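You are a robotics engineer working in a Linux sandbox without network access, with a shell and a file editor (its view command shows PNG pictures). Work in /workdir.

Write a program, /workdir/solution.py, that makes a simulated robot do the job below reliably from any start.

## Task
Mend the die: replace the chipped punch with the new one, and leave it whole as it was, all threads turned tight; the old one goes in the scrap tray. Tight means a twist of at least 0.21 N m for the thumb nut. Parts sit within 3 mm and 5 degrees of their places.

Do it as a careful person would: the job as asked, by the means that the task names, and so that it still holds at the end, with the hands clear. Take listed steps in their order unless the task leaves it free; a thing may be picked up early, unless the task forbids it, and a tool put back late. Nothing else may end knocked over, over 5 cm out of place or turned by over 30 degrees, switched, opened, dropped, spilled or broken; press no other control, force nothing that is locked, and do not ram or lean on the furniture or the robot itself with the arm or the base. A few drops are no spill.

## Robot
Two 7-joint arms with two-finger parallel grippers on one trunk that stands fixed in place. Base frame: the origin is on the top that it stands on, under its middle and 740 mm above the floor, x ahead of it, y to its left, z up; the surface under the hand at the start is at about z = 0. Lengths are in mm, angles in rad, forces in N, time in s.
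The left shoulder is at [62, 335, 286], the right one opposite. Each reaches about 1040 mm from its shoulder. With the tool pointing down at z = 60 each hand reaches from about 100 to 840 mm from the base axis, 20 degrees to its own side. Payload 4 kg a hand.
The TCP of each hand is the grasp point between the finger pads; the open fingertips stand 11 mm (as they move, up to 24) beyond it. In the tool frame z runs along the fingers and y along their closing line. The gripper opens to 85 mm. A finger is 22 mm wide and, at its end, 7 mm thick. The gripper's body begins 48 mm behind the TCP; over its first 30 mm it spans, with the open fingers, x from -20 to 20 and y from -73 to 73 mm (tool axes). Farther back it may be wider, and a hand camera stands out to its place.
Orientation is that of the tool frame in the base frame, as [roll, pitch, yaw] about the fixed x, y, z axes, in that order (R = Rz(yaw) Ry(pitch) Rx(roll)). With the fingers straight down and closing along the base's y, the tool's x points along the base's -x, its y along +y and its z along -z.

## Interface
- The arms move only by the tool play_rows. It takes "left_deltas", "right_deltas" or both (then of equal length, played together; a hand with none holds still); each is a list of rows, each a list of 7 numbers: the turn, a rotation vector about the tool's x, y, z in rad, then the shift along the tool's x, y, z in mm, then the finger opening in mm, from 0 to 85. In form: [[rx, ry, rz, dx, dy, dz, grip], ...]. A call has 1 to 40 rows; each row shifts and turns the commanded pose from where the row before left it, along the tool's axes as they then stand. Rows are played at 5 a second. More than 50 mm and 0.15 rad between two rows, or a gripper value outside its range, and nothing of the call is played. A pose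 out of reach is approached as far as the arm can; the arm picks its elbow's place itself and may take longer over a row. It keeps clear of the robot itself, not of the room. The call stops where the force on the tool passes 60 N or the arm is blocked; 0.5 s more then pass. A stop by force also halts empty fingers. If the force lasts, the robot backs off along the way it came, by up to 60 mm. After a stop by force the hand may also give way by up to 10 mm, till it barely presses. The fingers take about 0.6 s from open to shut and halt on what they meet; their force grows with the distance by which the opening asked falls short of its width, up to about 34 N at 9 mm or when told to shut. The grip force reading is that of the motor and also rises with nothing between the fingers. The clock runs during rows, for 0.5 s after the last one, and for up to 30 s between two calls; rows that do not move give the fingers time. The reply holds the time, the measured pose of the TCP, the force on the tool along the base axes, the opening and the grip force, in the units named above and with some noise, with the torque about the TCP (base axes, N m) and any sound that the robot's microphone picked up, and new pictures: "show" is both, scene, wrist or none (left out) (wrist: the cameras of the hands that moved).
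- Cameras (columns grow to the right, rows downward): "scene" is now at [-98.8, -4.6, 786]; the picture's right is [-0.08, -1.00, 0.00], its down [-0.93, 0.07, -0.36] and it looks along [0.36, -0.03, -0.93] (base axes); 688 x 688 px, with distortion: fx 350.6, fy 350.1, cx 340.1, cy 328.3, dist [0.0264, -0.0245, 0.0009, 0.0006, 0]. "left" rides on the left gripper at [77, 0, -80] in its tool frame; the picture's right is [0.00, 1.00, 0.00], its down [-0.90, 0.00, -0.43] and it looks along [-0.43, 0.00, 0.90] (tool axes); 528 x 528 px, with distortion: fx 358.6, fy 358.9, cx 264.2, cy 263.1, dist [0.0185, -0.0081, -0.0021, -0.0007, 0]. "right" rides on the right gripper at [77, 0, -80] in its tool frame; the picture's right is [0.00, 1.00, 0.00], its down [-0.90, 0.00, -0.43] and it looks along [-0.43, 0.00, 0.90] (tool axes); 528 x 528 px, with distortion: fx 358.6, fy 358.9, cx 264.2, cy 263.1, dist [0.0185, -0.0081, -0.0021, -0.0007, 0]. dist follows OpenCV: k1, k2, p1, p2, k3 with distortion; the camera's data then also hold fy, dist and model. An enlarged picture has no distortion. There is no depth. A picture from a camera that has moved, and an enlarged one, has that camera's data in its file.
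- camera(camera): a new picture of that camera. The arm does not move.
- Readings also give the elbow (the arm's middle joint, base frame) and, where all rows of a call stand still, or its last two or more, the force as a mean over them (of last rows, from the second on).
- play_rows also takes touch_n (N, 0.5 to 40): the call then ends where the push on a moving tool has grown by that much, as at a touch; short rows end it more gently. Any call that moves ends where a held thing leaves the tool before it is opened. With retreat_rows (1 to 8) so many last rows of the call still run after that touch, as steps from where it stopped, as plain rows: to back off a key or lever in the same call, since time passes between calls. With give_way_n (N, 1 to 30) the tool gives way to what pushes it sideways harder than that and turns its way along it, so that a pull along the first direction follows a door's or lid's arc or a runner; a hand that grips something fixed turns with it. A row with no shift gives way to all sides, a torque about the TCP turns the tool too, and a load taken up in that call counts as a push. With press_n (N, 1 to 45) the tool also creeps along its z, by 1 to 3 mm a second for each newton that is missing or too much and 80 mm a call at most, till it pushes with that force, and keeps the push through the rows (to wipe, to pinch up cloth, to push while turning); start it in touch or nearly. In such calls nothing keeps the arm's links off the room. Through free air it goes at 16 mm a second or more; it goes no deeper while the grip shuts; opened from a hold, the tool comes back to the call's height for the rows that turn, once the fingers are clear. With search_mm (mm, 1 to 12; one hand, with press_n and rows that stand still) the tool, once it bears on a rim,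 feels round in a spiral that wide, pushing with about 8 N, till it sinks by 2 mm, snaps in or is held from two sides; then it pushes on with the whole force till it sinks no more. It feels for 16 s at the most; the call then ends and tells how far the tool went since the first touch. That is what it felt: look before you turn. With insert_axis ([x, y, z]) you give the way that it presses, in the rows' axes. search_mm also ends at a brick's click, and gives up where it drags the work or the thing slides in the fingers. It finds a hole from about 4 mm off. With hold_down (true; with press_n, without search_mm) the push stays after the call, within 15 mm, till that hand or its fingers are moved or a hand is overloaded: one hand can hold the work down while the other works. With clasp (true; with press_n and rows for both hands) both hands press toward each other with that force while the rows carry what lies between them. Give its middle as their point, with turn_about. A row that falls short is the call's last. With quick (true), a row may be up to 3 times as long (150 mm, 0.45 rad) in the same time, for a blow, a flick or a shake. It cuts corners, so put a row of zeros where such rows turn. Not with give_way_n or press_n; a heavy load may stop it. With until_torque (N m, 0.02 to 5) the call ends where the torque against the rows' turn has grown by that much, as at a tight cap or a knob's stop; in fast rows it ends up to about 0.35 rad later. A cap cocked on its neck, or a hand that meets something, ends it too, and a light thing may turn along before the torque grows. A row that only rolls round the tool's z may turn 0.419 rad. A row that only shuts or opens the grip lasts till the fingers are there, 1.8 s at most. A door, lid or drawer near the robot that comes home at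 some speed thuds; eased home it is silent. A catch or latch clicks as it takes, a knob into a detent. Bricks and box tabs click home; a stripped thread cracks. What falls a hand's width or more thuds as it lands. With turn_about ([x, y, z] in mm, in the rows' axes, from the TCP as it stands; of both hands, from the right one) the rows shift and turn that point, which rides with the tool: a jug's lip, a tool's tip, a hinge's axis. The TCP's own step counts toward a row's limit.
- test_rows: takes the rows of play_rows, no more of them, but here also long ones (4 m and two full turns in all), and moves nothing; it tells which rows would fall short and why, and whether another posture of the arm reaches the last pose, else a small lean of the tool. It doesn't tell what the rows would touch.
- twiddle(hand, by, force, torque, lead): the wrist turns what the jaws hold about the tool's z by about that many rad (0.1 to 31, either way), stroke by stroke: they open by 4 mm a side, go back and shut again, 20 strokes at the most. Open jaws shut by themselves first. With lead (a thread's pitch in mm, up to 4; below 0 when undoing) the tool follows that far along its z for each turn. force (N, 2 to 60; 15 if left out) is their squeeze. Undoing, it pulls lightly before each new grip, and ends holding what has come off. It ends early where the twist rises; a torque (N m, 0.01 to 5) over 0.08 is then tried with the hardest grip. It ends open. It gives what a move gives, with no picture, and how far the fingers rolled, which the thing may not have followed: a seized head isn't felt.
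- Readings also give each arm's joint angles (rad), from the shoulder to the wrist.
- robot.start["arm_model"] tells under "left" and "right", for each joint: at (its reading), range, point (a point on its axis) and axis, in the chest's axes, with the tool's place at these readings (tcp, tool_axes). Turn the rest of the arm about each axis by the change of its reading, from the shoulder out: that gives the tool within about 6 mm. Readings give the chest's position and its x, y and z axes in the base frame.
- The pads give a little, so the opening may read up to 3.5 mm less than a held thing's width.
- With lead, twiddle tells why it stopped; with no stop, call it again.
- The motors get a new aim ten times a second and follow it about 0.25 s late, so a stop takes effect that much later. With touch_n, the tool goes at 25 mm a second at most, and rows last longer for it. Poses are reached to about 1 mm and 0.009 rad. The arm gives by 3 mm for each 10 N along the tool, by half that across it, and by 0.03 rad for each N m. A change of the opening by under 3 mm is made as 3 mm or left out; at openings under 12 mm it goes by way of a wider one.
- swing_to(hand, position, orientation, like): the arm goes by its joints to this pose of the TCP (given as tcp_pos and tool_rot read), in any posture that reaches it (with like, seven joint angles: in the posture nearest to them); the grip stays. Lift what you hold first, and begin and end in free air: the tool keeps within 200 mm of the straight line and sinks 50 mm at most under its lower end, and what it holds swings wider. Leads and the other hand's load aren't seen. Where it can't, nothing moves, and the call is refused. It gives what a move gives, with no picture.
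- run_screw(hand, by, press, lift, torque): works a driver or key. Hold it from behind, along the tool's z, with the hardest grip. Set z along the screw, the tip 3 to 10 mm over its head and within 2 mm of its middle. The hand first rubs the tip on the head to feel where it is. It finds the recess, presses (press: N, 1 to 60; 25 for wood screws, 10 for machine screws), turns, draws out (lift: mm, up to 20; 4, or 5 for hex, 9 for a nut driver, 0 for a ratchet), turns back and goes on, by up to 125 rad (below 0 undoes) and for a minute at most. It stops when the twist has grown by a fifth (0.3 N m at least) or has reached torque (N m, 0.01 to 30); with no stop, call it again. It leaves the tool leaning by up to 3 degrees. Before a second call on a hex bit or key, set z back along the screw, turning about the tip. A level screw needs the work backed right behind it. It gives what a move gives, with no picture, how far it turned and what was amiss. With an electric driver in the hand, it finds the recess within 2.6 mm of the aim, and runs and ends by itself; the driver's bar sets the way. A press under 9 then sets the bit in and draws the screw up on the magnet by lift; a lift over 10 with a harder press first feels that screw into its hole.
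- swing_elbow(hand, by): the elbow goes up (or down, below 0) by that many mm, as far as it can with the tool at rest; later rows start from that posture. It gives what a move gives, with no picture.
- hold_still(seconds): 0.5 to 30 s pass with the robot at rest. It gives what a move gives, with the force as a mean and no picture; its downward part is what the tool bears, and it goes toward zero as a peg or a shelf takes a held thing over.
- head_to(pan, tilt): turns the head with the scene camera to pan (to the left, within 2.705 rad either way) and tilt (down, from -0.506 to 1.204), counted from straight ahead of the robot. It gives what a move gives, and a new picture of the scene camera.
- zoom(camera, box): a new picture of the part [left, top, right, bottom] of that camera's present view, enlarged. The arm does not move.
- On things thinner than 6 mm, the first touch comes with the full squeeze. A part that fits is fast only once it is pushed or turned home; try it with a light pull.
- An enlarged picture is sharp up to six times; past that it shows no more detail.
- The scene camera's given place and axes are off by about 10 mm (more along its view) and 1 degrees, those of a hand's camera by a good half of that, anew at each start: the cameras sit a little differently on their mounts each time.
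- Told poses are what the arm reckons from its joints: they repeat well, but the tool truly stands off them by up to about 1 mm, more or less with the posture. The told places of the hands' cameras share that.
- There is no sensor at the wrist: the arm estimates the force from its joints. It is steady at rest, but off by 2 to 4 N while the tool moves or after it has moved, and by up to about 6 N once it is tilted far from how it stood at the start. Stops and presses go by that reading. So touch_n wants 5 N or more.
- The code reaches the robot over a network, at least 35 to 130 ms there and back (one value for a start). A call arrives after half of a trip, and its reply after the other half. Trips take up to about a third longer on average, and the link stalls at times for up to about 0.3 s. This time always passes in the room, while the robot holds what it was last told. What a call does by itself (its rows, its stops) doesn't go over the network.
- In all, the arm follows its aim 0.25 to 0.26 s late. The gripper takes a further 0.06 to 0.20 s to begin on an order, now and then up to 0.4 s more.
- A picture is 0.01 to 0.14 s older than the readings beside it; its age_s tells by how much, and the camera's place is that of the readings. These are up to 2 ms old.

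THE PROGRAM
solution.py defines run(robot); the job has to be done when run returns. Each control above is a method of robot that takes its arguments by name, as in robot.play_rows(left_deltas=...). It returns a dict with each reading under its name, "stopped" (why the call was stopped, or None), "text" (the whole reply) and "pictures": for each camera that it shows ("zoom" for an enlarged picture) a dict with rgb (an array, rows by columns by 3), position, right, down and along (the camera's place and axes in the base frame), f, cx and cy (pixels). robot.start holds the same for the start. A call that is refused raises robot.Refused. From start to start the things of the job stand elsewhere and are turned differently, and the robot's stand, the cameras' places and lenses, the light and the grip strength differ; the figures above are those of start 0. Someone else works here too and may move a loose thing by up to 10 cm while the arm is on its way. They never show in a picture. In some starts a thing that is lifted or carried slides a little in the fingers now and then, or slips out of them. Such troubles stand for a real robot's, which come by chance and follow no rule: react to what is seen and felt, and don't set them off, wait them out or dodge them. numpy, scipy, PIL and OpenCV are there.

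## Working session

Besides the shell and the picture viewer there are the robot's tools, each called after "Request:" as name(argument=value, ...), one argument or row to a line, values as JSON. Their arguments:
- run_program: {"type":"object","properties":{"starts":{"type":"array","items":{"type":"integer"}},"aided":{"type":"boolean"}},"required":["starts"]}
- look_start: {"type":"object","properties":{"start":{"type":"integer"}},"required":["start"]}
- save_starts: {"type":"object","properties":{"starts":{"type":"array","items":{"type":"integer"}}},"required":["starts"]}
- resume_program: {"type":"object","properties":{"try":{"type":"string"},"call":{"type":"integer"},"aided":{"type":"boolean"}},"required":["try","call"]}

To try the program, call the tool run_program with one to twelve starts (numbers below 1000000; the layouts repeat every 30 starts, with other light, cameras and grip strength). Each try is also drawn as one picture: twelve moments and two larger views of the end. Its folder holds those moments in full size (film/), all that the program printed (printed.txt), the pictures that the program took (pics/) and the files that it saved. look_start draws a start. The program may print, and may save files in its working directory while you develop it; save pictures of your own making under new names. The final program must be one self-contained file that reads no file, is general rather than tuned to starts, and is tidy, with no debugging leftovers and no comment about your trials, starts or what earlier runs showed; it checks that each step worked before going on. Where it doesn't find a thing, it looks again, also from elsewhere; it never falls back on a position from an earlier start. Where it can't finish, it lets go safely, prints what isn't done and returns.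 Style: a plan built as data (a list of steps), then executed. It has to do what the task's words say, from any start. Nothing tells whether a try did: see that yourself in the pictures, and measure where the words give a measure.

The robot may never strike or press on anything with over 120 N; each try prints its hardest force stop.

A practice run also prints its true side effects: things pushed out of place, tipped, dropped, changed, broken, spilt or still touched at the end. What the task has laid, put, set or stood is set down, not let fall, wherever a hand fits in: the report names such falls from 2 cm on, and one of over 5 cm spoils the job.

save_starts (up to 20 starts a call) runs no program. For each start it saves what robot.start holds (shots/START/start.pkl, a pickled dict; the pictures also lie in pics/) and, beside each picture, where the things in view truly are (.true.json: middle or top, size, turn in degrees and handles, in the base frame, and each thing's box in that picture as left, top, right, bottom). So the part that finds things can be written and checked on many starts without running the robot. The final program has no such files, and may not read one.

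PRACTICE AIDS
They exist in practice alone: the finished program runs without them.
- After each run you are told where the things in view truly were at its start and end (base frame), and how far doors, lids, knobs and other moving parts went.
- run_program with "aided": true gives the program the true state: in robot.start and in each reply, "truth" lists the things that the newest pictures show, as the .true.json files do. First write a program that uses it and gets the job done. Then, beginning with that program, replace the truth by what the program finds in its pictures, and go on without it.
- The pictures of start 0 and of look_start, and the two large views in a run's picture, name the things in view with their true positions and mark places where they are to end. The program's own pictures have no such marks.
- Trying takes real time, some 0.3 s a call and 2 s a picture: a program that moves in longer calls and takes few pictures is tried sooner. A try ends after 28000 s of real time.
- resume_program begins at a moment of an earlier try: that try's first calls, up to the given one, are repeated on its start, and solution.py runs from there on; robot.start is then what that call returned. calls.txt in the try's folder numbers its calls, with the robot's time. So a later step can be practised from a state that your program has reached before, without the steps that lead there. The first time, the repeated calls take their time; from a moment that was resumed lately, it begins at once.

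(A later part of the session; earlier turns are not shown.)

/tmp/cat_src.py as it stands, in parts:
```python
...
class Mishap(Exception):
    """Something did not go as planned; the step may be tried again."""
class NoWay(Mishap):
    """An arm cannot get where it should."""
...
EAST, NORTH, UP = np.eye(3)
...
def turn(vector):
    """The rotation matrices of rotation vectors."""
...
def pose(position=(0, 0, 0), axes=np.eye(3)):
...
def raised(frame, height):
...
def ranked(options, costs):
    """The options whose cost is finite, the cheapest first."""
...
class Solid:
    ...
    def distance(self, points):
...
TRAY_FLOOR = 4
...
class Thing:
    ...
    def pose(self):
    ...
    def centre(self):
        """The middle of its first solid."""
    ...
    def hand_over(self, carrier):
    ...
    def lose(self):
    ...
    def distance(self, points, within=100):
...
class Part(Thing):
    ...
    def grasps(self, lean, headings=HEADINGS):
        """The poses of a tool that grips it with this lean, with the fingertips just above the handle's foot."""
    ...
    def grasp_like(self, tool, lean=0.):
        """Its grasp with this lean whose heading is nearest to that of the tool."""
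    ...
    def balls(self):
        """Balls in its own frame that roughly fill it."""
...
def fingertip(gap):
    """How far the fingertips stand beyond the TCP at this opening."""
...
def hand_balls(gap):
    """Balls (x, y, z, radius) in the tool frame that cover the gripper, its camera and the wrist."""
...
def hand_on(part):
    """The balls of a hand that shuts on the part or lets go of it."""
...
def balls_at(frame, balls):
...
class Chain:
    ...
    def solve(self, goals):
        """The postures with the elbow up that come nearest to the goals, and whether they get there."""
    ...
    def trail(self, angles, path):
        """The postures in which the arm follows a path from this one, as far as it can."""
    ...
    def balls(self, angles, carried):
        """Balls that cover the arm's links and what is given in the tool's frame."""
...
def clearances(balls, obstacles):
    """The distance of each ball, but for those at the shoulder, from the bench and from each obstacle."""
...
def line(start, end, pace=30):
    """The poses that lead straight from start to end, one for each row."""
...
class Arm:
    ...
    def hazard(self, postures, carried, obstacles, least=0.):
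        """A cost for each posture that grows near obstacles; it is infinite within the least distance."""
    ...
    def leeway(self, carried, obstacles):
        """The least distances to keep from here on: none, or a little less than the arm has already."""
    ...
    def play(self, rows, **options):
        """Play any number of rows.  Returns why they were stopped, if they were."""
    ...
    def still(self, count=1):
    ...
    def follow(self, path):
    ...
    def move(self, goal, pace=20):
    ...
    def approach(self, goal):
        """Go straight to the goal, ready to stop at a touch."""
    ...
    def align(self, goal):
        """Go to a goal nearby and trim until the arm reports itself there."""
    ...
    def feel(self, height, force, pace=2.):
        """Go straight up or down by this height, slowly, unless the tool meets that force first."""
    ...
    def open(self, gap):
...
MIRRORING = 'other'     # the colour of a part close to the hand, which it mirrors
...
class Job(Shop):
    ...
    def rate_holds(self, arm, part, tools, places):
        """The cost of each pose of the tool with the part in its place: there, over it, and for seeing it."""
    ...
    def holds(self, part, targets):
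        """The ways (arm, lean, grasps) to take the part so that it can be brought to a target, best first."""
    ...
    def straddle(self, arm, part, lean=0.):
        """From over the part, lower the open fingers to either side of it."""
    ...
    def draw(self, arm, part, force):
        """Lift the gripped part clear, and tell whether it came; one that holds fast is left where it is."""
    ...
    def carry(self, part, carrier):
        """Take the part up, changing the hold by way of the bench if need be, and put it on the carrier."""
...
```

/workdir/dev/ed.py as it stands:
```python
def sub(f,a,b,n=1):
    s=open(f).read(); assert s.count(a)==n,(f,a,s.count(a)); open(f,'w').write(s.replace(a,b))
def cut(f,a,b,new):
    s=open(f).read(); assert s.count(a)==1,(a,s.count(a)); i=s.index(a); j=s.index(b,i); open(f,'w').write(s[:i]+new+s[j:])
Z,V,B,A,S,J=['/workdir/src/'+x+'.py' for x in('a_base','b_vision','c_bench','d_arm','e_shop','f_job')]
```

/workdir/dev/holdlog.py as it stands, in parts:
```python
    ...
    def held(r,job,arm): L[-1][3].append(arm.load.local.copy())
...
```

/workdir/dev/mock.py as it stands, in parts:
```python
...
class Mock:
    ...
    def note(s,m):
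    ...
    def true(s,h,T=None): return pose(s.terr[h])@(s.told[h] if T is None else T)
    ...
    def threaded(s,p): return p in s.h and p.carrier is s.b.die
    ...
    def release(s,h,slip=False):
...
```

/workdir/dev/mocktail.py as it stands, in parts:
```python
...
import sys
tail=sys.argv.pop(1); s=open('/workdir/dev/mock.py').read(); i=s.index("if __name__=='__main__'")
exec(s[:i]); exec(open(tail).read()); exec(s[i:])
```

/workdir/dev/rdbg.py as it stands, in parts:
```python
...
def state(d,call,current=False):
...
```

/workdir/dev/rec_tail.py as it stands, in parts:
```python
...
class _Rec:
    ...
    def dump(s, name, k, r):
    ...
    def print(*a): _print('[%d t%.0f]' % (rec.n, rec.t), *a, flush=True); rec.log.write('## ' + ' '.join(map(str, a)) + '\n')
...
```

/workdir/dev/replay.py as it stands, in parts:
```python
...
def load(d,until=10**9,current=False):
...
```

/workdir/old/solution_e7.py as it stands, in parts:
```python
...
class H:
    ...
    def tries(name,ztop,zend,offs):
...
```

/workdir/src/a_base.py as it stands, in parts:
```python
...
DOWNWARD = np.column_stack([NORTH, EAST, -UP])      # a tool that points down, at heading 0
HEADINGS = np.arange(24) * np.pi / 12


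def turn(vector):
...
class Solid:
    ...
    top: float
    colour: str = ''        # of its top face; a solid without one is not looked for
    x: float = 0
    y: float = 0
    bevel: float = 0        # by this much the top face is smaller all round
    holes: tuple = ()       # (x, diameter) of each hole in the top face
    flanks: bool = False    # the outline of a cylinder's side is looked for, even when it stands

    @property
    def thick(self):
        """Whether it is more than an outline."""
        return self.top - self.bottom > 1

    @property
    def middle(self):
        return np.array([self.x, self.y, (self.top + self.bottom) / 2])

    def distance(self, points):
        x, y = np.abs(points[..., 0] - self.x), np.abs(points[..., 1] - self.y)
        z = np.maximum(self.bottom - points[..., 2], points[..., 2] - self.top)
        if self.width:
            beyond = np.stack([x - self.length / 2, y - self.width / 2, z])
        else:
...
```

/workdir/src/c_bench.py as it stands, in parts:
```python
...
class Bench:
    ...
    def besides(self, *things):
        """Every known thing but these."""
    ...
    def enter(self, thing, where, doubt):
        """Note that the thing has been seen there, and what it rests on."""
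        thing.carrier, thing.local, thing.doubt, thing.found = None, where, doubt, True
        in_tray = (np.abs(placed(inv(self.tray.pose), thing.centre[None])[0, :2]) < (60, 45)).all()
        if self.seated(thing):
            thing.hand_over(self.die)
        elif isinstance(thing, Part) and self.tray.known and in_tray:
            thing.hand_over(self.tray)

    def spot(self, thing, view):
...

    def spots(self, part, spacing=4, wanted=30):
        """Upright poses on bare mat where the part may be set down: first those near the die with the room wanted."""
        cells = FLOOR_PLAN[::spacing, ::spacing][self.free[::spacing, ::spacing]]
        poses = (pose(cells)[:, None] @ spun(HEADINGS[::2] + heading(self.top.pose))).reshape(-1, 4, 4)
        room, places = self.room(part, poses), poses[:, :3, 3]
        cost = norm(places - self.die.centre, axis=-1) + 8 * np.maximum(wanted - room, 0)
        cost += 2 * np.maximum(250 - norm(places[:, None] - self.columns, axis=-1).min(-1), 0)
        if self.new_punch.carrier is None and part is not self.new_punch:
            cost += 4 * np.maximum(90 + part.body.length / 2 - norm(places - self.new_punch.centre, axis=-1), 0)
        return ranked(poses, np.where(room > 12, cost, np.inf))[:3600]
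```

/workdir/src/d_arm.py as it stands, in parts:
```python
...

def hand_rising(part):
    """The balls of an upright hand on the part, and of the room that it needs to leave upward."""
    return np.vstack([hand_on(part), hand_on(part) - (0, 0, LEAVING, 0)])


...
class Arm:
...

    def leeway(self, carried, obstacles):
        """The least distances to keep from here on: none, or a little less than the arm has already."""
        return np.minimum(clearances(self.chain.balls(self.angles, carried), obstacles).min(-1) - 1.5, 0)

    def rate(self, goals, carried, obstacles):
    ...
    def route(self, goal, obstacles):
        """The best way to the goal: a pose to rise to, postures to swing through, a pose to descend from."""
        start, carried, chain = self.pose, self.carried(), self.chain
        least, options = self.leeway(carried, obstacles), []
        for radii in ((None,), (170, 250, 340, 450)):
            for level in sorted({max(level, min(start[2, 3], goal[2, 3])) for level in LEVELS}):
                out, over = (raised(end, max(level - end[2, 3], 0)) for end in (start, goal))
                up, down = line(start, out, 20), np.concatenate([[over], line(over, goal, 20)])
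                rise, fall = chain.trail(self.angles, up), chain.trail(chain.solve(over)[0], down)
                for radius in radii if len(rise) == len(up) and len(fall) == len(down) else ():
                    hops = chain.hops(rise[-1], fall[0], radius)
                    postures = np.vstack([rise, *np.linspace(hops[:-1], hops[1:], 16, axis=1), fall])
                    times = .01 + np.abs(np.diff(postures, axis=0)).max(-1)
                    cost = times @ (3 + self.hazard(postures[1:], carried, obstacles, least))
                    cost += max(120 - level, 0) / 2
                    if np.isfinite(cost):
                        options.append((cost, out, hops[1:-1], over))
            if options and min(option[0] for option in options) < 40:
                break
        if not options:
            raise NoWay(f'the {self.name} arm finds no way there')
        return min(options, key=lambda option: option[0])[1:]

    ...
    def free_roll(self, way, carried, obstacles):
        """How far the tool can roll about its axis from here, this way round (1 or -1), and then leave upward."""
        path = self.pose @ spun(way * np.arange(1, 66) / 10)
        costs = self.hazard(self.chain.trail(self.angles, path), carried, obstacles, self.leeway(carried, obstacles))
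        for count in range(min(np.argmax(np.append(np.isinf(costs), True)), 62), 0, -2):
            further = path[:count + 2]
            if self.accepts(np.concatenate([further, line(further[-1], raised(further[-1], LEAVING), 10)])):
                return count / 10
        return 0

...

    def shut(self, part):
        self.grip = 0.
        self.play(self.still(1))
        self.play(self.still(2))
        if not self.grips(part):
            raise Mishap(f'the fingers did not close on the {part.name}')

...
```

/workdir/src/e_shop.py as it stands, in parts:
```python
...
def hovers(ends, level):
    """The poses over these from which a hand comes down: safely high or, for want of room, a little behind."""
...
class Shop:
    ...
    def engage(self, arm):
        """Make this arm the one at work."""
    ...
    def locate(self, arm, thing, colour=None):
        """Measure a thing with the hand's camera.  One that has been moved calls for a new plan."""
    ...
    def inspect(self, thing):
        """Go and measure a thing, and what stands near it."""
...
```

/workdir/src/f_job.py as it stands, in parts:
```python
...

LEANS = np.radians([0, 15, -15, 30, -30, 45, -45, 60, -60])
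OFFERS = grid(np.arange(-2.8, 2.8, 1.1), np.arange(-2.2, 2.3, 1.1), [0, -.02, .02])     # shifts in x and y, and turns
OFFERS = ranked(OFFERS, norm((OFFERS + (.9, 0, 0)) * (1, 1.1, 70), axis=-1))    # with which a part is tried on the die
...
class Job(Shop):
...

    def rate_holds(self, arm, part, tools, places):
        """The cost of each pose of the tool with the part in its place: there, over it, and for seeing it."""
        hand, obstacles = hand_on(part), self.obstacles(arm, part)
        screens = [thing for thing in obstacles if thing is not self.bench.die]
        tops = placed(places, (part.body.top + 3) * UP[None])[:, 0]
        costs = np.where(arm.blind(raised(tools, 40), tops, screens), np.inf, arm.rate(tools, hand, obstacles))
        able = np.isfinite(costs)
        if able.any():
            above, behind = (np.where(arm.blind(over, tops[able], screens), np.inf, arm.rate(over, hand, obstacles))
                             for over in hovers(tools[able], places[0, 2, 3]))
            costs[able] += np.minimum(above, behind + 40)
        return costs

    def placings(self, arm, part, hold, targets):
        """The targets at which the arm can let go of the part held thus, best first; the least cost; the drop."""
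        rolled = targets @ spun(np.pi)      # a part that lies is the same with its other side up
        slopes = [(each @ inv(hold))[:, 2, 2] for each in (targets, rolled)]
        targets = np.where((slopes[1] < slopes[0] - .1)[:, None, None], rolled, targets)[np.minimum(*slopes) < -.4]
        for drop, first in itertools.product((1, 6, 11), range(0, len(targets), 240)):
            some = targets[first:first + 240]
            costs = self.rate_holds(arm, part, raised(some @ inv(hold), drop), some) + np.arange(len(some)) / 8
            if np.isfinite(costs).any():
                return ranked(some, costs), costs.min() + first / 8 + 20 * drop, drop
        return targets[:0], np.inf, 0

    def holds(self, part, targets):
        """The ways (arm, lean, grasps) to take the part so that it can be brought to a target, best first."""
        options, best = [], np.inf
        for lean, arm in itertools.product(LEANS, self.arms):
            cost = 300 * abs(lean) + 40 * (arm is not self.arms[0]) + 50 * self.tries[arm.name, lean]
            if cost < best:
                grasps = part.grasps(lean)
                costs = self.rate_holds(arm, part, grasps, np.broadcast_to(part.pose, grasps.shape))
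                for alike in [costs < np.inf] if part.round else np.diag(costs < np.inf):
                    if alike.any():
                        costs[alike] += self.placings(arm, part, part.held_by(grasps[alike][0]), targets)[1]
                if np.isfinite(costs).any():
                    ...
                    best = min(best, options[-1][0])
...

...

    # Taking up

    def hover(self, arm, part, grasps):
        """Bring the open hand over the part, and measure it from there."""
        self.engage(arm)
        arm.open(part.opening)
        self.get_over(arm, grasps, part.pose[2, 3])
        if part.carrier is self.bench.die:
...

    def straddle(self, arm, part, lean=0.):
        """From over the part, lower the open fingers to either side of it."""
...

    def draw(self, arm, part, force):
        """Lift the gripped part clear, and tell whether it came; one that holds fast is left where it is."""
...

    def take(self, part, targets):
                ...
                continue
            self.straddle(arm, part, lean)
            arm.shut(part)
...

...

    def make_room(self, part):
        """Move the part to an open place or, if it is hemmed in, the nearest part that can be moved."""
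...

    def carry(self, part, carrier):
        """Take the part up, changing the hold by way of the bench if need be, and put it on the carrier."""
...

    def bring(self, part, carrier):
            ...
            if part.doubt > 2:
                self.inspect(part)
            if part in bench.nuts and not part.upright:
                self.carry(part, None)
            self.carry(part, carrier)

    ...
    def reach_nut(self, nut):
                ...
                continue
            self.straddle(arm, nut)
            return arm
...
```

```bash
cd /workdir; cat >> /tmp/e1.py <<'EOF'
sub(J,"LEANS = np.radians([0, 15, -15, 30, -30, 45, -45, 60, -60])\n","PINCHES = (21, 28, 37, 54)      # the openings for catching a part that is hemmed in\n")
sub(Z,"HEADINGS = np.arange(24) * np.pi / 12\n","HEADINGS = np.arange(24) * np.pi / 12\nLEANS = np.radians([0, 15, -15, 30, -30, 45, -45, 60, -60])\n")
sub(Z,'''    @property
    def breadth(self):''','''    @property
    def ground(self):
        """The height of what it rests on."""
        return self.pose[2, 3] - self.posture[2, 3]

    @property
    def breadth(self):''')
sub(A,'''def hand_rising(part):''','''def hand_closing(opening):
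    """The balls of a hand that shuts from this opening on whatever it meets, and gives way to the ground."""
    return np.vstack([hand_balls(gap) - (0, 0, max(fingertip(gap) - fingertip(opening - 7), 0), 0)
                      for gap in np.linspace(0, opening, 4)])


def hand_rising(part):''')
sub(A,'''    def leeway(self, carried, obstacles):
        """The least distances to keep from here on: none, or a little less than the arm has already."""
        return np.minimum(clearances(self.chain.balls(self.angles, carried), obstacles).min(-1) - 1.5, 0)
''','''    def leeway(self, posture, carried, obstacles):
        """The least distances to keep from this posture on: none, or a little less than the arm has there."""
        return np.minimum(clearances(self.chain.balls(posture, carried), obstacles).min(-1) - 1.5, 0)

    def hazards(self, posture, path, carried, obstacles):
        """The costs along a path that begins at this posture; they are infinite from where the arm cannot follow."""
        costs = self.hazard(self.chain.trail(posture, path), carried, obstacles,
                            self.leeway(posture, carried, obstacles))
        return np.append(costs, np.full(len(path) - len(costs), np.inf))
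''')
sub(A,"least, options = self.leeway(carried, obstacles), []","least, options = self.leeway(self.angles, carried, obstacles), []")
sub(A,"costs = self.hazard(self.chain.trail(self.angles, path), carried, obstacles, self.leeway(carried, obstacles))","costs = self.hazards(self.angles, path, carried, obstacles)")
sub(A,'''    def shut(self, part):
        self.grip = 0.
        self.play(self.still(1))
        self.play(self.still(2))
        if not''','''    def pinch(self):
        self.grip = 0.
        self.play(self.still(1))
        self.play(self.still(2))

    def shut(self, part):
        self.pinch()
        if not''')
sub(B,'''    def spots(self, part, spacing=4, wanted=30):
        """Upright poses on bare mat where the part may be set down: first those near the die with the room wanted."""''','''    def spots(self, part, spacing=4, wanted=30, near=None):
        """Upright poses on bare mat for the part: first those with the room wanted, near this thing or the die."""''')
sub(B,"cost = norm(places - self.die.centre, axis=-1) + 8","cost = norm(places - (near or self.die).centre, axis=-1) + 8")
sub(B,'''        elif isinstance(thing, Part) and self.tray.known and in_tray:
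''','''        elif isinstance(thing, Part) and self.tray.known and in_tray:
            thing.pose = raised(where, TRAY_FLOOR - thing.ground)
''')
sub(J,'''    def rate_holds(self, arm, part, tools, places):
        """The cost of each pose of the tool with the part in its place: there, over it, and for seeing it."""
        hand, obstacles = hand_on(part), self.obstacles(arm, part)
''','''    def rate_holds(self, arm, part, hand, tools, places):
        """The cost of each pose of the tool with the part in its place: there, over it, and for seeing it."""
        obstacles, places = self.obstacles(arm, part), np.broadcast_to(places, tools.shape)
''')
sub(J,"for over in hovers(tools[able], places[0, 2, 3]))","for over in hovers(tools[able], places[able][0, 2, 3]))")
sub(J,'''            costs = self.rate_holds(arm, part, raised(some @ inv(hold), drop), some) + np.arange(len(some)) / 8
''','''            costs = self.rate_holds(arm, part, hand_on(part), raised(some @ inv(hold), drop), some)
            costs += np.arange(len(some)) / 8
''')
sub(J,"costs = self.rate_holds(arm, part, grasps, np.broadcast_to(part.pose, grasps.shape))","costs = self.rate_holds(arm, part, hand_on(part), grasps, part.pose)")
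sub(J,'''    # Taking up

    def hover(self, arm, part, grasps):
        """Bring the open hand over the part, and measure it from there."""
        self.engage(arm)
        arm.open(part.opening)
''','''    def catches(self, part):
        """The ways (arm, opening, pose of the tool) to pinch a part that no proper hold gets at, best first."""
        options = []
        for arm, opening in itertools.product(self.arms, PINCHES):
            tools, bites = part.pinches(opening)
            costs = self.rate_holds(arm, part, hand_closing(opening), tools, part.pose) + opening
            costs += 20 * np.maximum(8 - bites, 0) + 600 * (1 + tools[:, 2, 2]) + 80 * self.tries[arm.name, opening]
            options += [(cost, arm, opening, tool) for cost, tool in zip(np.sort(costs)[:3], ranked(tools, costs))]
        return [option[1:] for option in sorted(options, key=lambda option: option[0])]

    def ways_out(self, arm, part, opening, tool):
        """The level shifts by which a part that is pinched thus can be drawn into the open, best first."""
        spots = part.carrier.pose[None] if part.carrier else self.bench.spots(part, 8, 60, part)[:960:12]
        shifts, posture = pose((spots[:, :3, 3] - part.centre) * (1, 1, 0)), arm.chain.solve(tool)[0]
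        carried = np.vstack([hand_closing(opening), balls_at(inv(tool) @ part.pose, part.balls())])
        costs = [arm.hazards(posture, line(tool, shift @ tool, 10), carried, self.obstacles(arm, part)).mean()
                 for shift in shifts]
        return ranked(shifts, costs + 3 * np.arange(len(shifts)))

    # Taking up

    def hover(self, arm, part, grasps, opening=None):
        """Bring the open hand over the part, and measure it from there."""
        self.engage(arm)
        arm.open(opening or part.opening)
''')
cut(J,"    def straddle(self, arm, part, lean=0.):","    def draw(self",'''    def straddle(self, arm, part, aim):
        """From over the part, lower the open fingers to the pose that aim gives for it as it is last seen."""
        lift = part.handle_height + 14
        arm.approach(raised(aim(), lift))
        self.locate(arm, part, MIRRORING)
        grasp = aim()
        arm.align(raised(grasp, lift))
        if arm.feel(grasp[2, 3] - arm.pose[2, 3], 8, pace=3):
            if arm.pose[2, 3] > grasp[2, 3] + 3:
                raise Mishap(f'the fingers met something at the {part.name}')
            arm.move(raised(arm.pose, 2))

''')
sub(J,"self.straddle(arm, part, lean)","self.straddle(arm, part, lambda: part.grasp_like(arm.pose, lean))")
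sub(J,"self.straddle(arm, nut)","self.straddle(arm, nut, lambda: nut.grasp_like(arm.pose))")
cut(J,"    def make_room(self, part):","    def carry(self",'''    def drag(self, part):
        """Pinch a part that is hemmed in and draw it into the open.  Tells whether there was a way to."""
        seen = part.centre
        for arm, opening, tool in self.catches(part):
            for shift in self.ways_out(arm, part, opening, tool)[:1]:
                self.tries[arm.name, opening] += 1
                try:
                    self.hover(arm, part, tool[None], opening)
                except NoWay:
                    continue
                self.straddle(arm, part, lambda: pose(part.centre - seen) @ tool)
                part.lose()
                arm.pinch()
                arm.approach(raised(arm.pose, 1.5))
                arm.approach(shift @ arm.pose)
                part.pose = shift @ part.pose
                arm.open(opening + 8)
                return True
        return False

    def make_room(self, part):
        """Move the part to an open place or, if it is hemmed in past that, the nearest part that can be moved."""
        loose = [thing for thing in self.bench.besides() if isinstance(thing, Part) and thing.carrier is None]
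        distances = {thing: thing.distance(part.centre[None])[0] for thing in loose}
        for thing in [part] + sorted((each for each in loose if each is not part and distances[each] < 90),
                                     key=distances.get):
            spots = self.bench.spots(thing, spacing=8, wanted=100) @ thing.posture
            if thing.carrier is not self.bench.die:
                self.inspect(thing)
                if self.holds(thing, spots):
                    return self.shift(thing, spots)
                if thing is part and self.drag(part):
                    return None
        raise NoWay(f'no hold brings the {part.name} there')

''')
EOF
cp -r src old/src_v9b; python3 /tmp/e1.py && awk 'length>120' src/*.py; cat dev/mock.py
```

```text
exec(open('/workdir/dev/vlib.py').read())
import copy
LAY=pickle.load(open('/workdir/dev/layouts.pkl','rb'))
PAINT={'die':[((60,70,105),(35,45,80)),((40,50,60),(30,40,50)),((150,150,150),(70,90,80))]+[((110,110,110),(60,65,60))]*2+[((120,120,120),(90,100,90))]*2+[((175,175,175),(90,95,90))]*2,
 'backing plate':[((15,90,170),(10,60,110))],'shank plate':[((25,25,35),(15,45,40)),((150,150,150),(70,80,70))],
 'first nut':[((170,130,10),(70,80,10))]*2,'second nut':[((170,130,10),(70,80,10))]*2,
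 'new punch':[((190,140,10),(70,80,10))]*3,'chipped punch':[((190,15,15),(130,8,8))]+[((30,30,30),(25,25,25))]*2,
 'scrap tray':[None,None,((160,8,18),(120,8,14))]+[((190,12,22),(130,8,14))]*4,'rack':[((230,225,210),(140,140,130)),((170,170,170),(100,100,100))],
 'leaflet':[((190,185,175),(120,120,110)),None]}
class Refused(Exception): pass
class Mock:
    Refused=Refused
    def __init__(s,seed,trouble=0,verbose=False):
        s.rng=r=np.random.default_rng(seed); st=start_of(seed); T=truth_of(seed); L=LAY[seed%30]; s.t=0; s.log=[]; s.calls=Counter(); s.trouble=trouble; s.verbose=verbose
        s.chain={h:Chain(st['arm_model'][h],st['chest position']) for h in('left','right')}
        s.q={h:np.array(st[h+'_joint angles']) for h in s.chain}; s.cmd={h:s.chain[h].forward(s.q[h])[0] for h in s.chain}; s.told=dict(s.cmd)
        s.gap={h:85. for h in s.chain}; s.held={h:None for h in s.chain}; s.tq={h:0 for h in s.chain}; s.terr={h:r.normal(0,.4,3) for h in s.chain}
        s.pic={c:{k:v for k,v in p.items() if k not in('dist','fy')} for c,p in st['pictures'].items()}
        s.mount={h:inv(pose(st[h+'_tcp_pos'],Rotation.from_euler('xyz',st[h+'_tool_rot']).as_matrix()))@camera_pose(s.pic[h]) for h in s.chain}
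        s.cerr={c:pose(r.normal(0,1,3)*np.array([5,5,9])*k,turn(r.normal(0,.01,3)*k)) for c,k in(('scene',1),('left',.55),('right',.55))}
        a=1.2; s.scene=pose((-98,0,786),np.column_stack([[0,-1,0],[-np.sin(a),0,-np.cos(a)],[np.cos(a),0,-np.sin(a)]]))
        s.b=b=Bench([c.points[0]*(1,1,0) for c in s.chain.values()])
        def at(n): t=T[n]; return flat(*t.get('centre',t.get('top'))[:2],np.radians(t['yaw']))
        b.die.pose=at('die base'); b.tray.pose=at('scrap tray'); off=pose((b.die.pose-L['die'])[:3,3])
        b.new_punch.pose=at('punch') if 'punch' in T else flat(200,-400)
        if T.get('punch',{}).get('tilt',0)>10: b.new_punch.pose=flat(-14,156,np.radians(160))@PUNCH_LYING
        b.rack.pose=off@L['rack']; b.leaflet.pose=off@L['leaflet']; b.top=Thing('mat',(Solid(*L['top'][:2],-400,400),),off@L['top'][2])
        b.walls=[Thing('wall',(Solid(600,3000,-500,2000,x=310),),off@w) for w in L['walls']]
        for t in b.things: t.found=True
        for t in b.fixtures: t.doubt=0
        s.h={n:0. for n in b.nuts}; s.wound={n:.3 for n in b.nuts}; s.moved=False; s.slipat=r.integers(150,900) if trouble&6 else -1; s.carry=0
        s.start=dict(st); s.start.update(s.reply())
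    def note(s,m):
        if not s.log or s.log[-1][1][:30]!=m[:30]:
            s.log.append((round(s.t),m))
            if s.verbose: print('   MOCK %.0f %s'%(s.t,m))
    def true(s,h,T=None): return pose(s.terr[h])@(s.told[h] if T is None else T)
    def reply(s,stopped=None,text=''):
        r=dict(t=s.t,stopped=stopped,text=text,pictures={})
        for h in s.chain:
            T=s.told[h]; r[h+'_tcp_pos']=T[:3,3].round(1); r[h+'_tool_rot']=Rotation.from_matrix(T[:3,:3]).as_euler('xyz').round(3)
            r[h+'_finger_gap']=s.gap[h]; r[h+'_joint angles']=s.q[h].round(3); r[h+'_ft_torque']=[0,0,s.tq[h]+s.rng.normal(0,.01)]; r[h+'_contact_force']=[0,0,0]; r[h+'_grip_force']=0
        if 'pictures' in getattr(s,'_keep',{}): pass
        return r if s.t else {k:v for k,v in r.items() if k!='pictures'}
    def ik(s,h,q,T,n=3):
        c=s.chain[h]
        for _ in range(n): q=np.clip(c.toward(q,T)[0],*c.limits.T)
        return q,c.toward(q,T)[1]
    def hits(s,h,q,T):
        b=s.b; hand=hand_balls(s.gap[h]); p=s.held[h]
        links=s.chain[h].balls(q,np.zeros((0,4)))[3:]; B=np.vstack([links,balls_at(s.true(h,T),hand)])
        out=[('bench',(B[:,2]-B[:,3]).min())]+[(t.name,(t.distance(B[:,:3])-B[:,3]).min()) for t in b.things+b.fixtures+b.walls if t is not p]
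        o='left' if h=='right' else 'right'; O=s.chain[o].balls(s.q[o],hand_balls(s.gap[o]))
        out.append(('other arm',(norm(B[:,None,:3]-O[:,:3],axis=-1)-B[:,3:]-O[:,3]).min()))
        return min(out,key=lambda e:e[1])
    def floor(s,p,P):
        b=s.b; D=inv(b.die.pose)@P
        if abs(D[0,3])<80 and abs(D[1,3])<48 and P[2,2]>.9:
            pts=np.array([[-52,0,0],[52,0,0.]]) if p.body.width else np.zeros((1,3))
            e=min(norm((placed(D,pts)-placed(p.seat@spun(k),pts))[:,:2],axis=-1).max() for k in(0,np.pi))
            if p.body.width: return p.seat[2,3] if e<1 or(e<3 and D[2,3]<92) else 93 if e<3 else 115
            if p in b.nuts: return p.seat[2,3] if e<.9 or(e<3 and D[2,3]<114) else 115
            return 40 if e<2.5 or(e<4 and D[2,3]<68) else 70
        Y=inv(b.tray.pose)@P
        low=0 if P[2,2]>.9 else 15 if P[2,2]<-.9 else 2.5 if p.body.flanks else 14.7
        return low+(4 if abs(Y[0,3])<60 and abs(Y[1,3])<45 else 0)
    def threaded(s,p): return p in s.h and p.carrier is s.b.die
    def test_rows(s,**k):
        s.calls['test']+=1; s.t+=.1; (key,rows),=k.items(); h=key[:-7]; T=s.cmd[h]; q=s.q[h]; assert 0<len(rows)<=40
        for i,r in enumerate(rows):
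            n=int(max(norm(r[:3])/.2,norm(r[3:6])/50))+1
            for j in range(1,n+1):
                q,e=s.ik(h,q,T@pose(np.array(r[3:6])*j/n,turn(np.array(r[:3])*j/n)),2)
                if e>.005: return s.reply(text='would fall short: row %d'%i)
            T=T@pose(r[3:6],turn(r[:3]))
        return s.reply(text='every row is in reach')
    def release(s,h,slip=False):
        p=s.held[h]; s.held[h]=None; s.tq[h]=0; b=s.b
        if s.threaded(p): return
        P=p.pose.copy(); z=s.floor(p,P); fall=P[2,3]-z
        if fall>12 and not slip: s.note('FALL %s %.0f'%(p.name,fall))
        yaw=heading(P)-np.pi/2
        if slip:
            for _ in range(300):
                post=p.postures[s.rng.choice([0,0,1,2,2])] if p in b.nuts else p.postures[-1]
                k=.2 if p.body.width else 1
                Q=flat(*(P[:2,3]+s.rng.normal(0,40*k+_/3,2)),yaw+s.rng.normal(0,3*k))@post; B=balls_at(Q,p.balls())
                if min((t.distance(B[:,:3])-B[:,3]).min() for t in b.things+b.fixtures+b.walls if t is not p)>1 and b.top.distance(B[:,:3]).max()<0: break
            P=Q; z=0; s.note('lands %s z%.1f at %s'%(p.name,P[2,2],P[:2,3].round()))
        elif p in b.nuts and P[2,2]<.9:
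            c=placed(P,np.array([[0,0,7.5]]))[0]; z=0
            P=flat(*c[:2],yaw)@NUT_OVER if P[2,2]<-.7 else flat(*c[:2],bearing(P[:3,2]))@NUT_ON_RIM
        elif P[2,2]>.997 and not(slip and p.body.flanks) or not p.body.flanks or z>20: P=flat(*P[:2,3],yaw,z)
        else:
            s.note('lies %s'%p.name); P=flat(*P[:2,3],bearing(P[:3,2]) if not slip else s.rng.uniform(0,6),4*(z>3))@pose((22,0,0))@PUNCH_LYING
        p.carrier=None; p.local=P
        if z>20:
            p.hand_over(b.die)
            if abs(z-p.seat[2,3])<.1: p.local=pose(p.seat[:3,3]+np.r_[s.rng.normal(0,.3,2),0]*(p not in s.h),spun(np.pi*(abs(wrapped(heading(p.local)-np.pi/2))>1.5 and p.body.width>0))[:3,:3])
            else: s.note('MISPLACED %s'%p.name)
            if p in s.h: s.h[p]=THREAD; s.wound[p]=0
        elif z>3 and z<7: p.hand_over(b.tray)
    def fingers(s,h,g):
        p=s.held[h]
        if p and g>p.girth: s.release(h)
        elif p: return
        if g<s.gap[h]:
            for p in s.b.things[4:]:
                c=placed(inv(s.true(h))@p.pose,p.handle.middle[None])[0]
                if abs(c[0])<14 and abs(c[1])<(s.gap[h]-p.girth)/2+.5 and 2<c[2]<fingertip(p.girth)+2 and g<p.girth:
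                    s.held[h]=p; s.gap[h]=p.girth
                    if abs(c[1])>1.5 or abs(c[0])>2 and p.carrier is s.b.die and s.told[h][2,2]<-.99: s.note('OFFGRIP %s %s'%(p.name,c))
                    if not s.threaded(p):
                        me=s; 
                        class C: known=True; pose=property(lambda _:me.true(h))
                        p.hand_over(C()); p.local=pose((0,-c[1],0))@p.local
                    return
        s.gap[h]=g
    def play_rows(s,touch_n=None,until_torque=None,**k):
        s.calls['play']+=1; (key,rows),=k.items(); h=key[:-7]; b=s.b; stopped=None; s.t+=.6
        if not 0<len(rows)<=40: raise Refused('rows')
        for r in rows:
            if norm(r[3:6])>50 or norm(r[:3])>(.419 if norm(r[:2])==0 and norm(r[3:6])==0 else .15 if norm(r[:2])>0 else .21): raise AssertionError('long row %s'%r)
        for r in rows:
            r=np.array(r,float); s.t+=max(.2,norm(r[3:6])/25*bool(touch_n))
            if abs(r[6]-s.gap[h])>1 and not(s.held[h] and r[6]<s.gap[h]): s.t+=.6; s.fingers(h,r[6])
            if not r[:6].any(): continue
            n=int(norm(r[3:6])/.7)+1 if touch_n else 1; T0=s.cmd[h]
            for j in range(1,n+1):
                T=T0@pose(r[3:6]*j/n,turn(r[:3]*j/n)); p=s.held[h]
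                q,e=s.ik(h,s.q[h],T,2 if n>1 else 3)
                if e>.005: s.note('SHORT %s %.3f'%(h,e)); stopped='blocked'; break
                if p and s.threaded(p):
                    if s.h[p]>=THREAD-1e-6 and abs(r[2])<1e-2 and T[2,3]>s.told[h][2,3]+.2:
                        me=s
                        class C: known=True; pose=property(lambda _:me.true(h))
                        p.hand_over(C())
                    elif touch_n and T[2,3]>s.told[h][2,3]: stopped='touch'; break
                    else:
                        a=r[2]/n
                        if s.h[p]<=0 and(a>0 or s.wound[p]>0): s.wound[p]=np.clip(s.wound[p]+3*a,0,.45+.1*(s.b.die.pose[0,3]%2)); s.tq[h]=s.wound[p]*(a>0)
                        else: s.h[p]=np.clip(s.h[p]-a*LEAD,0,THREAD)
                        p.local=pose((*p.seat[:2,3],98+s.h[p]))
                        if until_torque and s.tq[h]>until_torque: stopped='torque'
                elif p:
                    P=s.true(h,T)@p.local; z=s.floor(p,P)
                    if P[2,3]<z-.3 and P[2,3]<p.pose[2,3]-1e-3:
                        if not touch_n: s.note('RAM %s %.0f %.0f'%(p.name,P[2,3],z))
                        elif z>p.seat[2,3]+1 and z>20: s.note('blocked %s'%p.name)
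                        stopped='touch'; break
                    stopped=s.carrying(h,p,P,not touch_n)
                if j==n or touch_n:
                    name,d=s.hits(h,q,T)
                    if d<-.3 and touch_n and d<s.hits(h,s.q[h],s.told[h])[1]: s.note('touch %s'%name); stopped='touch'; break
                    if d<-1: s.note('HIT %s %s %.0f'%(h,name,d))
                s.q[h],s.told[h],s.cmd[h]=q,T,T
                if stopped: break
            if stopped: s.cmd[h]=s.told[h]; break
            s.mover(h)
        return s.reply(stopped)
    def swing_to(s,hand,position,orientation,like):
        s.calls['swing']+=1; h=hand; b=s.b; G=pose(position,Rotation.from_euler('xyz',orientation).as_matrix())
        q1,e=s.ik(h,np.array(like)+s.rng.normal(0,.03)*np.array([1,0,1,0,0,0,0]),G,6)
        if e>.003: raise Refused('no posture')
        q0=s.q[h]; n=int(np.abs(q1-q0).max()/.04)+1; s.t+=.5+np.abs(q1-q0).max()/.33
        for j in range(1,n+1):
            q=q0+(q1-q0)*j/n; T=s.chain[h].forward(q)[0]; p=s.held[h]; stopped=None
            if p: stopped=s.carrying(h,p,s.true(h,T)@p.local,j%3==0)
            name,d=s.hits(h,q,T)
            if d<-1: s.note('HIT %s %s %.0f'%(h,name,d))
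            s.q[h],s.told[h],s.cmd[h]=q,T,T
            if stopped: return s.reply(stopped)
            s.mover(h)
        return s.reply()
    def carrying(s,h,p,P,free):
        b=s.b; z=s.floor(p,P); B=balls_at(P,p.balls())
        if z<20 or P[2,3]>118:
            for t in b.things+b.fixtures+b.walls:
                if t is not p and (t.distance(B[:,:3])-B[:,3]).min()<-3: s.note('LOADHIT %s %s'%(p.name,t.name))
        if p.pose[2,3]>125 and free:
            s.carry+=1
            if s.carry*8>=s.slipat>0 and z<20: s.slipat=s.carry*8+s.rng.integers(150,700) if s.trouble&4 else -1; s.note('slip out %s'%p.name); s.release(h,True); s.gap[h]=0; return 'the held thing left'
            elif s.trouble&2 and s.rng.random()<.03: s.note('slide %s'%p.name); c=pose(placed(inv(s.true(h)),p.centre[None])[0]); p.local=nudge(c,np.array([s.rng.normal(0,1.5),0,abs(s.rng.normal(0,1.5)),0,s.rng.normal(0,.04),0]))@p.local
    def mover(s,h):
        b=s.b
        if s.trouble&1 and not s.moved:
            t=[b.new_punch,b.tray,b.die][int(s.b.top.pose[0,3])%3]
            if norm((s.told[h][:3,3]-t.centre)[:2])<150 and 180<s.told[h][2,3]<300:
                s.moved=True; P=t.pose
                for _ in range(200):
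                    t.pose=flat(*s.rng.uniform(-70,70,2))@P@spun(s.rng.normal(0,.2))
                    pts=placed(t.pose,grid(*(np.linspace(-.5,.5,5)*k for k in(t.body.length,t.breadth)),[10]))
                    if b.top.distance(pts).max()<-5 and min(o.distance(pts).min() for o in b.besides(*b.group(t),b.old_punch))>25: break
                else: t.pose=P
                s.note('moved %s %s'%(t.name,(t.pose-P)[:2,3]))
    def head_to(s,pan,tilt):
        s.t+=2; r=s.reply(); r['pictures']={'scene':s.picture('scene',None)}; return r
    def zoom(s,camera,box):
        s.calls['zoom']+=1; s.t+=.15; r=s.reply(); r['pictures']={'zoom':s.picture(camera,box)}; return r
    def picture(s,c,box):
        p=s.pic[c]; N=len(p['rgb']); told=s.scene if c=='scene' else s.told[c]@s.mount[c]
        C=(told if c=='scene' else s.true(c)@s.mount[c])@s.cerr[c]
        out=dict(position=told[:3,3],right=told[:3,0],down=told[:3,1],along=told[:3,2],f=p['f'],cx=p['cx'],cy=p['cy'],rgb=p['rgb'])
        if box is None: return out
        assert 0<=box[0]<box[2]<=N and 0<=box[1]<box[3]<=N,box
        k=N/(box[2]-box[0]); f=p['f']*k; cx=(p['cx']+.5-box[0])*k-.5; cy=(p['cy']+.5-box[1])*k-.5
        u,v=np.meshgrid((np.arange(N,dtype=np.float32)-cx)/f,(np.arange(N,dtype=np.float32)-cy)/f)
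        D=(np.dstack([u,v,np.ones_like(u)])@C[:3,:3].T).astype(np.float32); E=C[:3,3]; b=s.b
        Z=np.where(D[...,2]<-1e-3,-E[2]/np.minimum(D[...,2],-1e-3),1e5).astype(np.float32)
        F=inv(b.top.pose); d=D@F[:2,:3].T.astype(np.float32); e=placed(F,E[None])[0]
        d=np.maximum(np.abs(e[0]+Z*d[...,0])-b.top.body.length/2,np.abs(e[1]+Z*d[...,1])-b.top.body.width/2)
        im=np.array([(25,130,95),(200,200,195),(10,50,12)],np.uint8)[(d>0)*1+(d>20)]
        for w in b.walls:
            n=w.pose[:3,0]; t=((w.pose[:3,3]-E)@n+10)/np.maximum(D@n.astype(np.float32),1e-6); m=t<Z; Z[m]=t[m]; im[m]=(170,168,160)
        Ci=inv(C)
        def window(P):
            L=placed(Ci,P)
            if L[:,2].max()<5: return None
            if L[:,2].min()<5: return slice(0,N),slice(0,N)
            px=L[:,:2]/L[:,2:]*f+[cx,cy]; lo=np.clip(px.min(0)-1,0,N).astype(int); hi=np.clip(px.max(0)+2,0,N).astype(int)
            return None if (hi<=lo).any() else(slice(lo[1],hi[1]),slice(lo[0],hi[0]))
        for t in b.things+b.fixtures:
            P=t.pose; Pi=inv(P)
            for i,so in enumerate(t.solids):
                col=PAINT[t.name][i] if t.name in PAINT else((60,60,75),(50,50,65)) if t.name!='column' else((170,170,170),(150,150,150))
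                if col is None: continue
                if t.lying and t.body.colour=='gold': col=(col[0],(130,105,12))
                half=np.array([so.length,so.width or so.length,so.top-so.bottom])/2; mid=np.array([so.x,so.y,(so.top+so.bottom)/2])
                W=window(placed(P,mid+grid(*[[-1,1]]*3)*half))
                if W is None: continue
                o=(placed(Pi,E[None])[0]-mid).astype(np.float32); dd=D[W]@Pi[:3,:3].T.astype(np.float32)+1e-9; dx,dy,dz=dd[...,0],dd[...,1],dd[...,2]
                za,zb=(-half[2]-o[2])/dz,(half[2]-o[2])/dz; z0,z1=np.minimum(za,zb),np.maximum(za,zb)
                if so.width:
                    xa,xb,ya,yb=(-half[0]-o[0])/dx,(half[0]-o[0])/dx,(-half[1]-o[1])/dy,(half[1]-o[1])/dy
                    t0=np.maximum(np.minimum(xa,xb),np.minimum(ya,yb)); t1=np.minimum(np.maximum(xa,xb),np.maximum(ya,yb))
                else:
                    A=dx*dx+dy*dy; B=(o[0]*dx+o[1]*dy)/A; Q=B*B-(o[0]**2+o[1]**2-half[0]**2)/A; R=np.sqrt(np.maximum(Q,0)); t0,t1=-B-R,np.where(Q>0,-B+R,-1e9)
                tt=np.maximum(t0,z0); m=(tt<np.minimum(t1,z1))&(tt>1)&(tt<Z[W]); x,y=o[0]+tt*dx,o[1]+tt*dy
                top=m&(z0>=t0)&((dz<0)|(t in b.nuts))&((np.abs(x)<half[0]-so.bevel)&(np.abs(y)<half[1]-so.bevel) if so.width else np.hypot(x,y)<half[0]-so.bevel)
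                Z[W][m]=tt[m]; im[W][m]=col[1]; im[W][top]=col[0]
                for hx,hd in so.holes: im[W][top&(np.hypot(x-hx,y)<hd/2)]=(60,60,55) if t.name=='shank plate' else(25,25,20)
        for h in s.chain:
            for x in np.vstack([s.chain[h].balls(s.q[h],np.zeros((0,4)))*[1,1,1,.85],balls_at(s.true(h),hand_balls(s.gap[h]))*[1,1,1,.95]]):
                L=placed(Ci,x[None,:3])[0]
                if L[2]>x[3]+5:
                    W=window(x[:3]+grid(*[[-1,1]]*3)*x[3]*.8) if L[2]>1.5*x[3]+6 else None
                    if W is None: continue
                    dd=D[W]; A=(dd*dd).sum(-1); B=dd@(x[:3]-E).astype(np.float32)/A; Q=B*B-(L@L-x[3]**2)/A; tt=B-np.sqrt(np.maximum(Q,0)); m=(Q>0)&(tt<Z[W]); Z[W][m]=tt[m]; im[W][m]=(12,12,12) if x[3]<35 else(180,180,180)
        out.update(f=f,cx=cx,cy=cy,rgb=im); s.last=im; return out
    def verdict(s):
        b=s.b; bad=[p.name for p in b.plates+[b.new_punch] if p.carrier is not b.die or norm((p.local-p.seat)[:3,3])>2 or(p.body.width and p.local[0,0]<0)]
        bad+=[n.name for n in b.nuts if n.carrier is not b.die or s.h[n]>0 or s.wound[n]<.21]+['old']*(b.old_punch.carrier is not b.tray)
        return bad
if __name__=='__main__':
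    import io,contextlib,traceback
    verbose='-v' in sys.argv; tr=int(next((a[2:] for a in sys.argv if a.startswith('-t')),0))
    for seed in [int(a) for a in sys.argv[1:] if a[0]!='-']:
        m=Mock(seed,tr,verbose); t0=time.time(); buf=io.StringIO()
        try:
            with contextlib.redirect_stdout(sys.stdout if verbose else buf): run(m)
        except Exception: print(traceback.format_exc()[-1500:])
        mis=[l.strip() for l in buf.getvalue().splitlines() if l.startswith('  ')]
        print(seed,'BAD' if m.verdict() else 'ok',m.verdict()[:2],'t %.0f real %.0f'%(m.t,time.time()-t0),dict(m.calls),[x for x in m.log if x[1][:4] not in('slip','slid','bloc')][:12],list(Counter(mis).items())[:9],flush=True)
        if verbose: sheet([m.last],1)
```

```bash
cd /workdir; cat > /tmp/e1.py <<'EOF'
exec(open('/workdir/dev/ed.py').read())
cut(J,"    def make_room(self, part):","    def carry(self",'''    def make_room(self, part):
        """Move the part to an open place or, if it cannot even be dragged, the nearest part that can be moved."""
        loose = [thing for thing in self.bench.besides() if isinstance(thing, Part)
                 and (thing.carrier is None or thing is part and part.carrier is self.bench.tray)]
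        distances = {thing: thing.distance(part.centre[None])[0] for thing in loose}
        for thing in sorted((thing for thing in loose if distances[thing] < 90), key=distances.get):
            spots = self.bench.spots(thing, spacing=8, wanted=100) @ thing.posture
            if self.holds(thing, spots):
                self.inspect(thing)
                self.shift(thing, spots)
                return
            if thing is part and self.drag(part):
                return
        raise NoWay(f'no hold brings the {part.name} there')

''')
sub(J,"        seen = part.centre\n","        self.inspect(part)\n        seen = part.centre\n")
M='/workdir/dev/mock.py'
sub(M,"""                    return
        s.gap[h]=g
""","""                    return
            for p in s.b.things[4:] if g==0 else ():
                B=balls_at(inv(s.true(h))@p.pose,p.balls()); B=B[(np.abs(B[:,0])<10)&(B[:,2]<24)&(B[:,2]>-10)&(np.abs(B[:,1])<s.gap[h]/2)]
                if len(B) and p.carrier is not s.b.die:
                    lo,hi=(B[:,1]-B[:,3]).min(),(B[:,1]+B[:,3]).max(); s.held[h]=p; s.gap[h]=hi-lo; s.pinched=(p.pose[2,3],p.carrier); s.note('pinch %s %.0f'%(p.name,hi-lo)); me=s
                    class C: known=True; pose=property(lambda _:me.true(h))
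                    p.hand_over(C()); p.local=pose((0,-(lo+hi)/2,0))@p.local
                    return
        s.gap[h]=g
""")
sub(M,"        if p and g>p.girth: s.release(h)","        if p and g>s.gap[h]: s.release(h)")
sub(M,"""        if s.threaded(p): return
""","""        if s.threaded(p): return
        if getattr(s,'pinched',None) and not slip:
            P=p.pose.copy(); P[2,3]=s.pinched[0]; p.carrier=None; p.local=P; p.hand_over(s.pinched[1]); s.pinched=None; return
        s.pinched=None
""")
sub(M,"""            P=Q; z=0;""","""            if s.trouble&8:
                d=turn(s.rng.uniform(0,6.3)*UP)@EAST; gap=s.rng.choice([.3,.3,4,10]); Q0=Q
                for _ in range(4000):
                    Q2=pose(d*.5)@Q; B=balls_at(Q2,p.balls())*(1,1,1,1.1 if p.body.flanks else 1)
                    if b.top.distance(B[:,:3]).max()>-30 or norm((Q2-Q0)[:2,3])>200: Q=Q0; d=turn(s.rng.uniform(0,6.3)*UP)@EAST; continue
                    if min((t.distance(B[:,:3])-B[:,3]).min() for t in b.things+b.fixtures+b.walls if t is not p)<gap: break
                    Q=Q2
                s.note('beside %s'%min((t for t in b.things+b.fixtures+b.walls if t is not p),key=lambda t:t.distance(B[:,:3]).min()).name)
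            P=Q; z=0;""")
sub(M,"'chipped punch':[((190,15,15),(130,8,8))]+[((30,30,30),(25,25,25))]*2","'chipped punch':[((190,15,15),(130,8,8))]*3")
EOF
python3 /tmp/e1.py; awk 'length>120' src/*.py; cat dev/all.sh; cat > dev/q6.py <<'EOF'
"""q6.py RUN:CALL:PART ...: state of a real run, current code's catches"""
exec(open('/workdir/dev/rdbg.py').read())
import copy
for a in sys.argv[1:]:
    run,call,nm=a.split(':')
    m,job,rb,fr=state(run,int(call))
    st=dict(things={t.name:(t.local,t.carrier and t.carrier.name,t.found,t.doubt) for t in job.bench.things},top=(job.bench.top.body.length,job.bench.top.body.width,job.bench.top.pose),
       walls=[w.pose for w in job.bench.walls],free=job.bench.free,head=vars(job.head),order=[x.name for x in job.arms],
       arms={x.name:dict(grip=x.grip,opening=x.opening,resting=x.resting,load=x.load and x.load.name,cam={k:v for k,v in vars(x.camera).items() if k!='arm'}) for x in job.arms},start=rb.R[0][2],call=rb.n)
    pickle.dump(st,open('/workdir/data/state_%s.pk'%run,'wb')); print(run,rb.n,job.bench[nm].pose[:3,2:].T)
EOF
export OMP_NUM_THREADS=1 OPENBLAS_NUM_THREADS=1; time python3 dev/q6.py "025_start230:499:first nut" "025_start233:495:new punch" "025_start236:578:new punch"; cat dev/replay.py
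```

```text
#!/bin/bash
# usage: all.sh OUT flags seeds...
export OMP_NUM_THREADS=1 OPENBLAS_NUM_THREADS=1; cd /workdir; out=$1; fl=$2; shift 2
printf '%s\n' "$@" | xargs -P2 -I{} timeout 330 python3 dev/mock.py {} $fl > $out 2>&1
halt 499   no hold brings the first nut there
025_start230 499 [[   0.      0.     -1.  ]
 [ 312.51 -157.01   15.  ]]
halt 495   no hold brings the new punch there
025_start233 495 [[  0.04  -0.99   0.13]
 [ 58.36 123.66   2.5 ]]
halt 578   no hold brings the new punch there
025_start236 578 [[  -0.53    0.84    0.13]
 [ 254.22 -262.79    2.5 ]]
"""usage: exec(open('dev/replay.py').read()); G,rb=load('runs/012_start1'); patch G; rb.play(until)"""
import sys,pickle,glob,os,re,time,numpy as np,cv2,copy
np.set_printoptions(precision=2,suppress=True,linewidth=200)
class Refused(Exception): pass
class End(BaseException): pass
def records(d):
    R=[]; f=open(d+'/rec.pkl','rb')
    while True:
        try: R.append(pickle.load(f))
        except EOFError: break
    files=sorted(glob.glob(d+'/pics/*.png'),key=lambda p:(int(os.path.basename(p).split('_')[0]),p)); i=0
    for name,k,r in R:
        if isinstance(r,dict):
            for c in sorted(r['pictures']):
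                assert files[i].endswith(c+'.png'),(files[i],c); r['pictures'][c]['file']=files[i]; i+=1
    return R
def loaded(r):
    r=dict(r); P={}
    for c,p in r['pictures'].items():
        rgb=np.ascontiguousarray(cv2.imread(p['file'])[...,::-1]); assert int(rgb.sum())==p['rgb'][1]; P[c]={**p,'rgb':rgb}
    r['pictures']=P; return r
class Replay:
    Refused=Refused
    def __init__(s,d,until=10**9):
        s.R=records(d); s.n=0; s.start=loaded(s.R[0][2]); s.until=until; s.truth={}; s.diverged=None
    def __getattr__(s,name):
        def call(**k):
            if s.n>=s.until or s.n+1>=len(s.R): raise End()
            nm,kk,r=s.R[s.n+1]
            if nm!=name: print('DIVERGED at',s.n+1,nm,name); raise End()
            s.n+=1
            if isinstance(r,str): raise Refused(r)
            s.truth=r.get('truth',s.truth); return loaded(r)
        return call
def load(d,until=10**9,current=False):
    src=''.join(open(f).read() for f in sorted(glob.glob('/workdir/src/[a-z]_*.py'))) if current else open(d+'/solution.py').read().split('# ---- DEV RECORDER')[0]
    import types; m=types.ModuleType('sol'); sys.modules['sol']=m; open('/tmp/replay_src.py','w').write(src); exec(compile(src,'/tmp/replay_src.py','exec'),m.__dict__)
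    rb=Replay(d,until); m.print=lambda *a:print('[%d]'%rb.n,*a)
    v=open('/workdir/dev/vlib.py').read(); exec('import pickle,json\n'+v[v.index('def undist'):],m.__dict__)
    J=m.Job.__init__
    def init(s,r): J(s,r); rb.__dict__['job']=s
    m.Job.__init__=init
    return m,rb
def play(m,rb):
    try: m.run(rb)
    except End: pass
def wrap(obj,name,after):
    f=getattr(obj,name)
    def g(*a,**k):
        r=f(*a,**k); after(r,*a,**k); return r
    setattr(obj,name,g)
real	2m46.024s
user	2m43.822s
sys	0m0.994s
```

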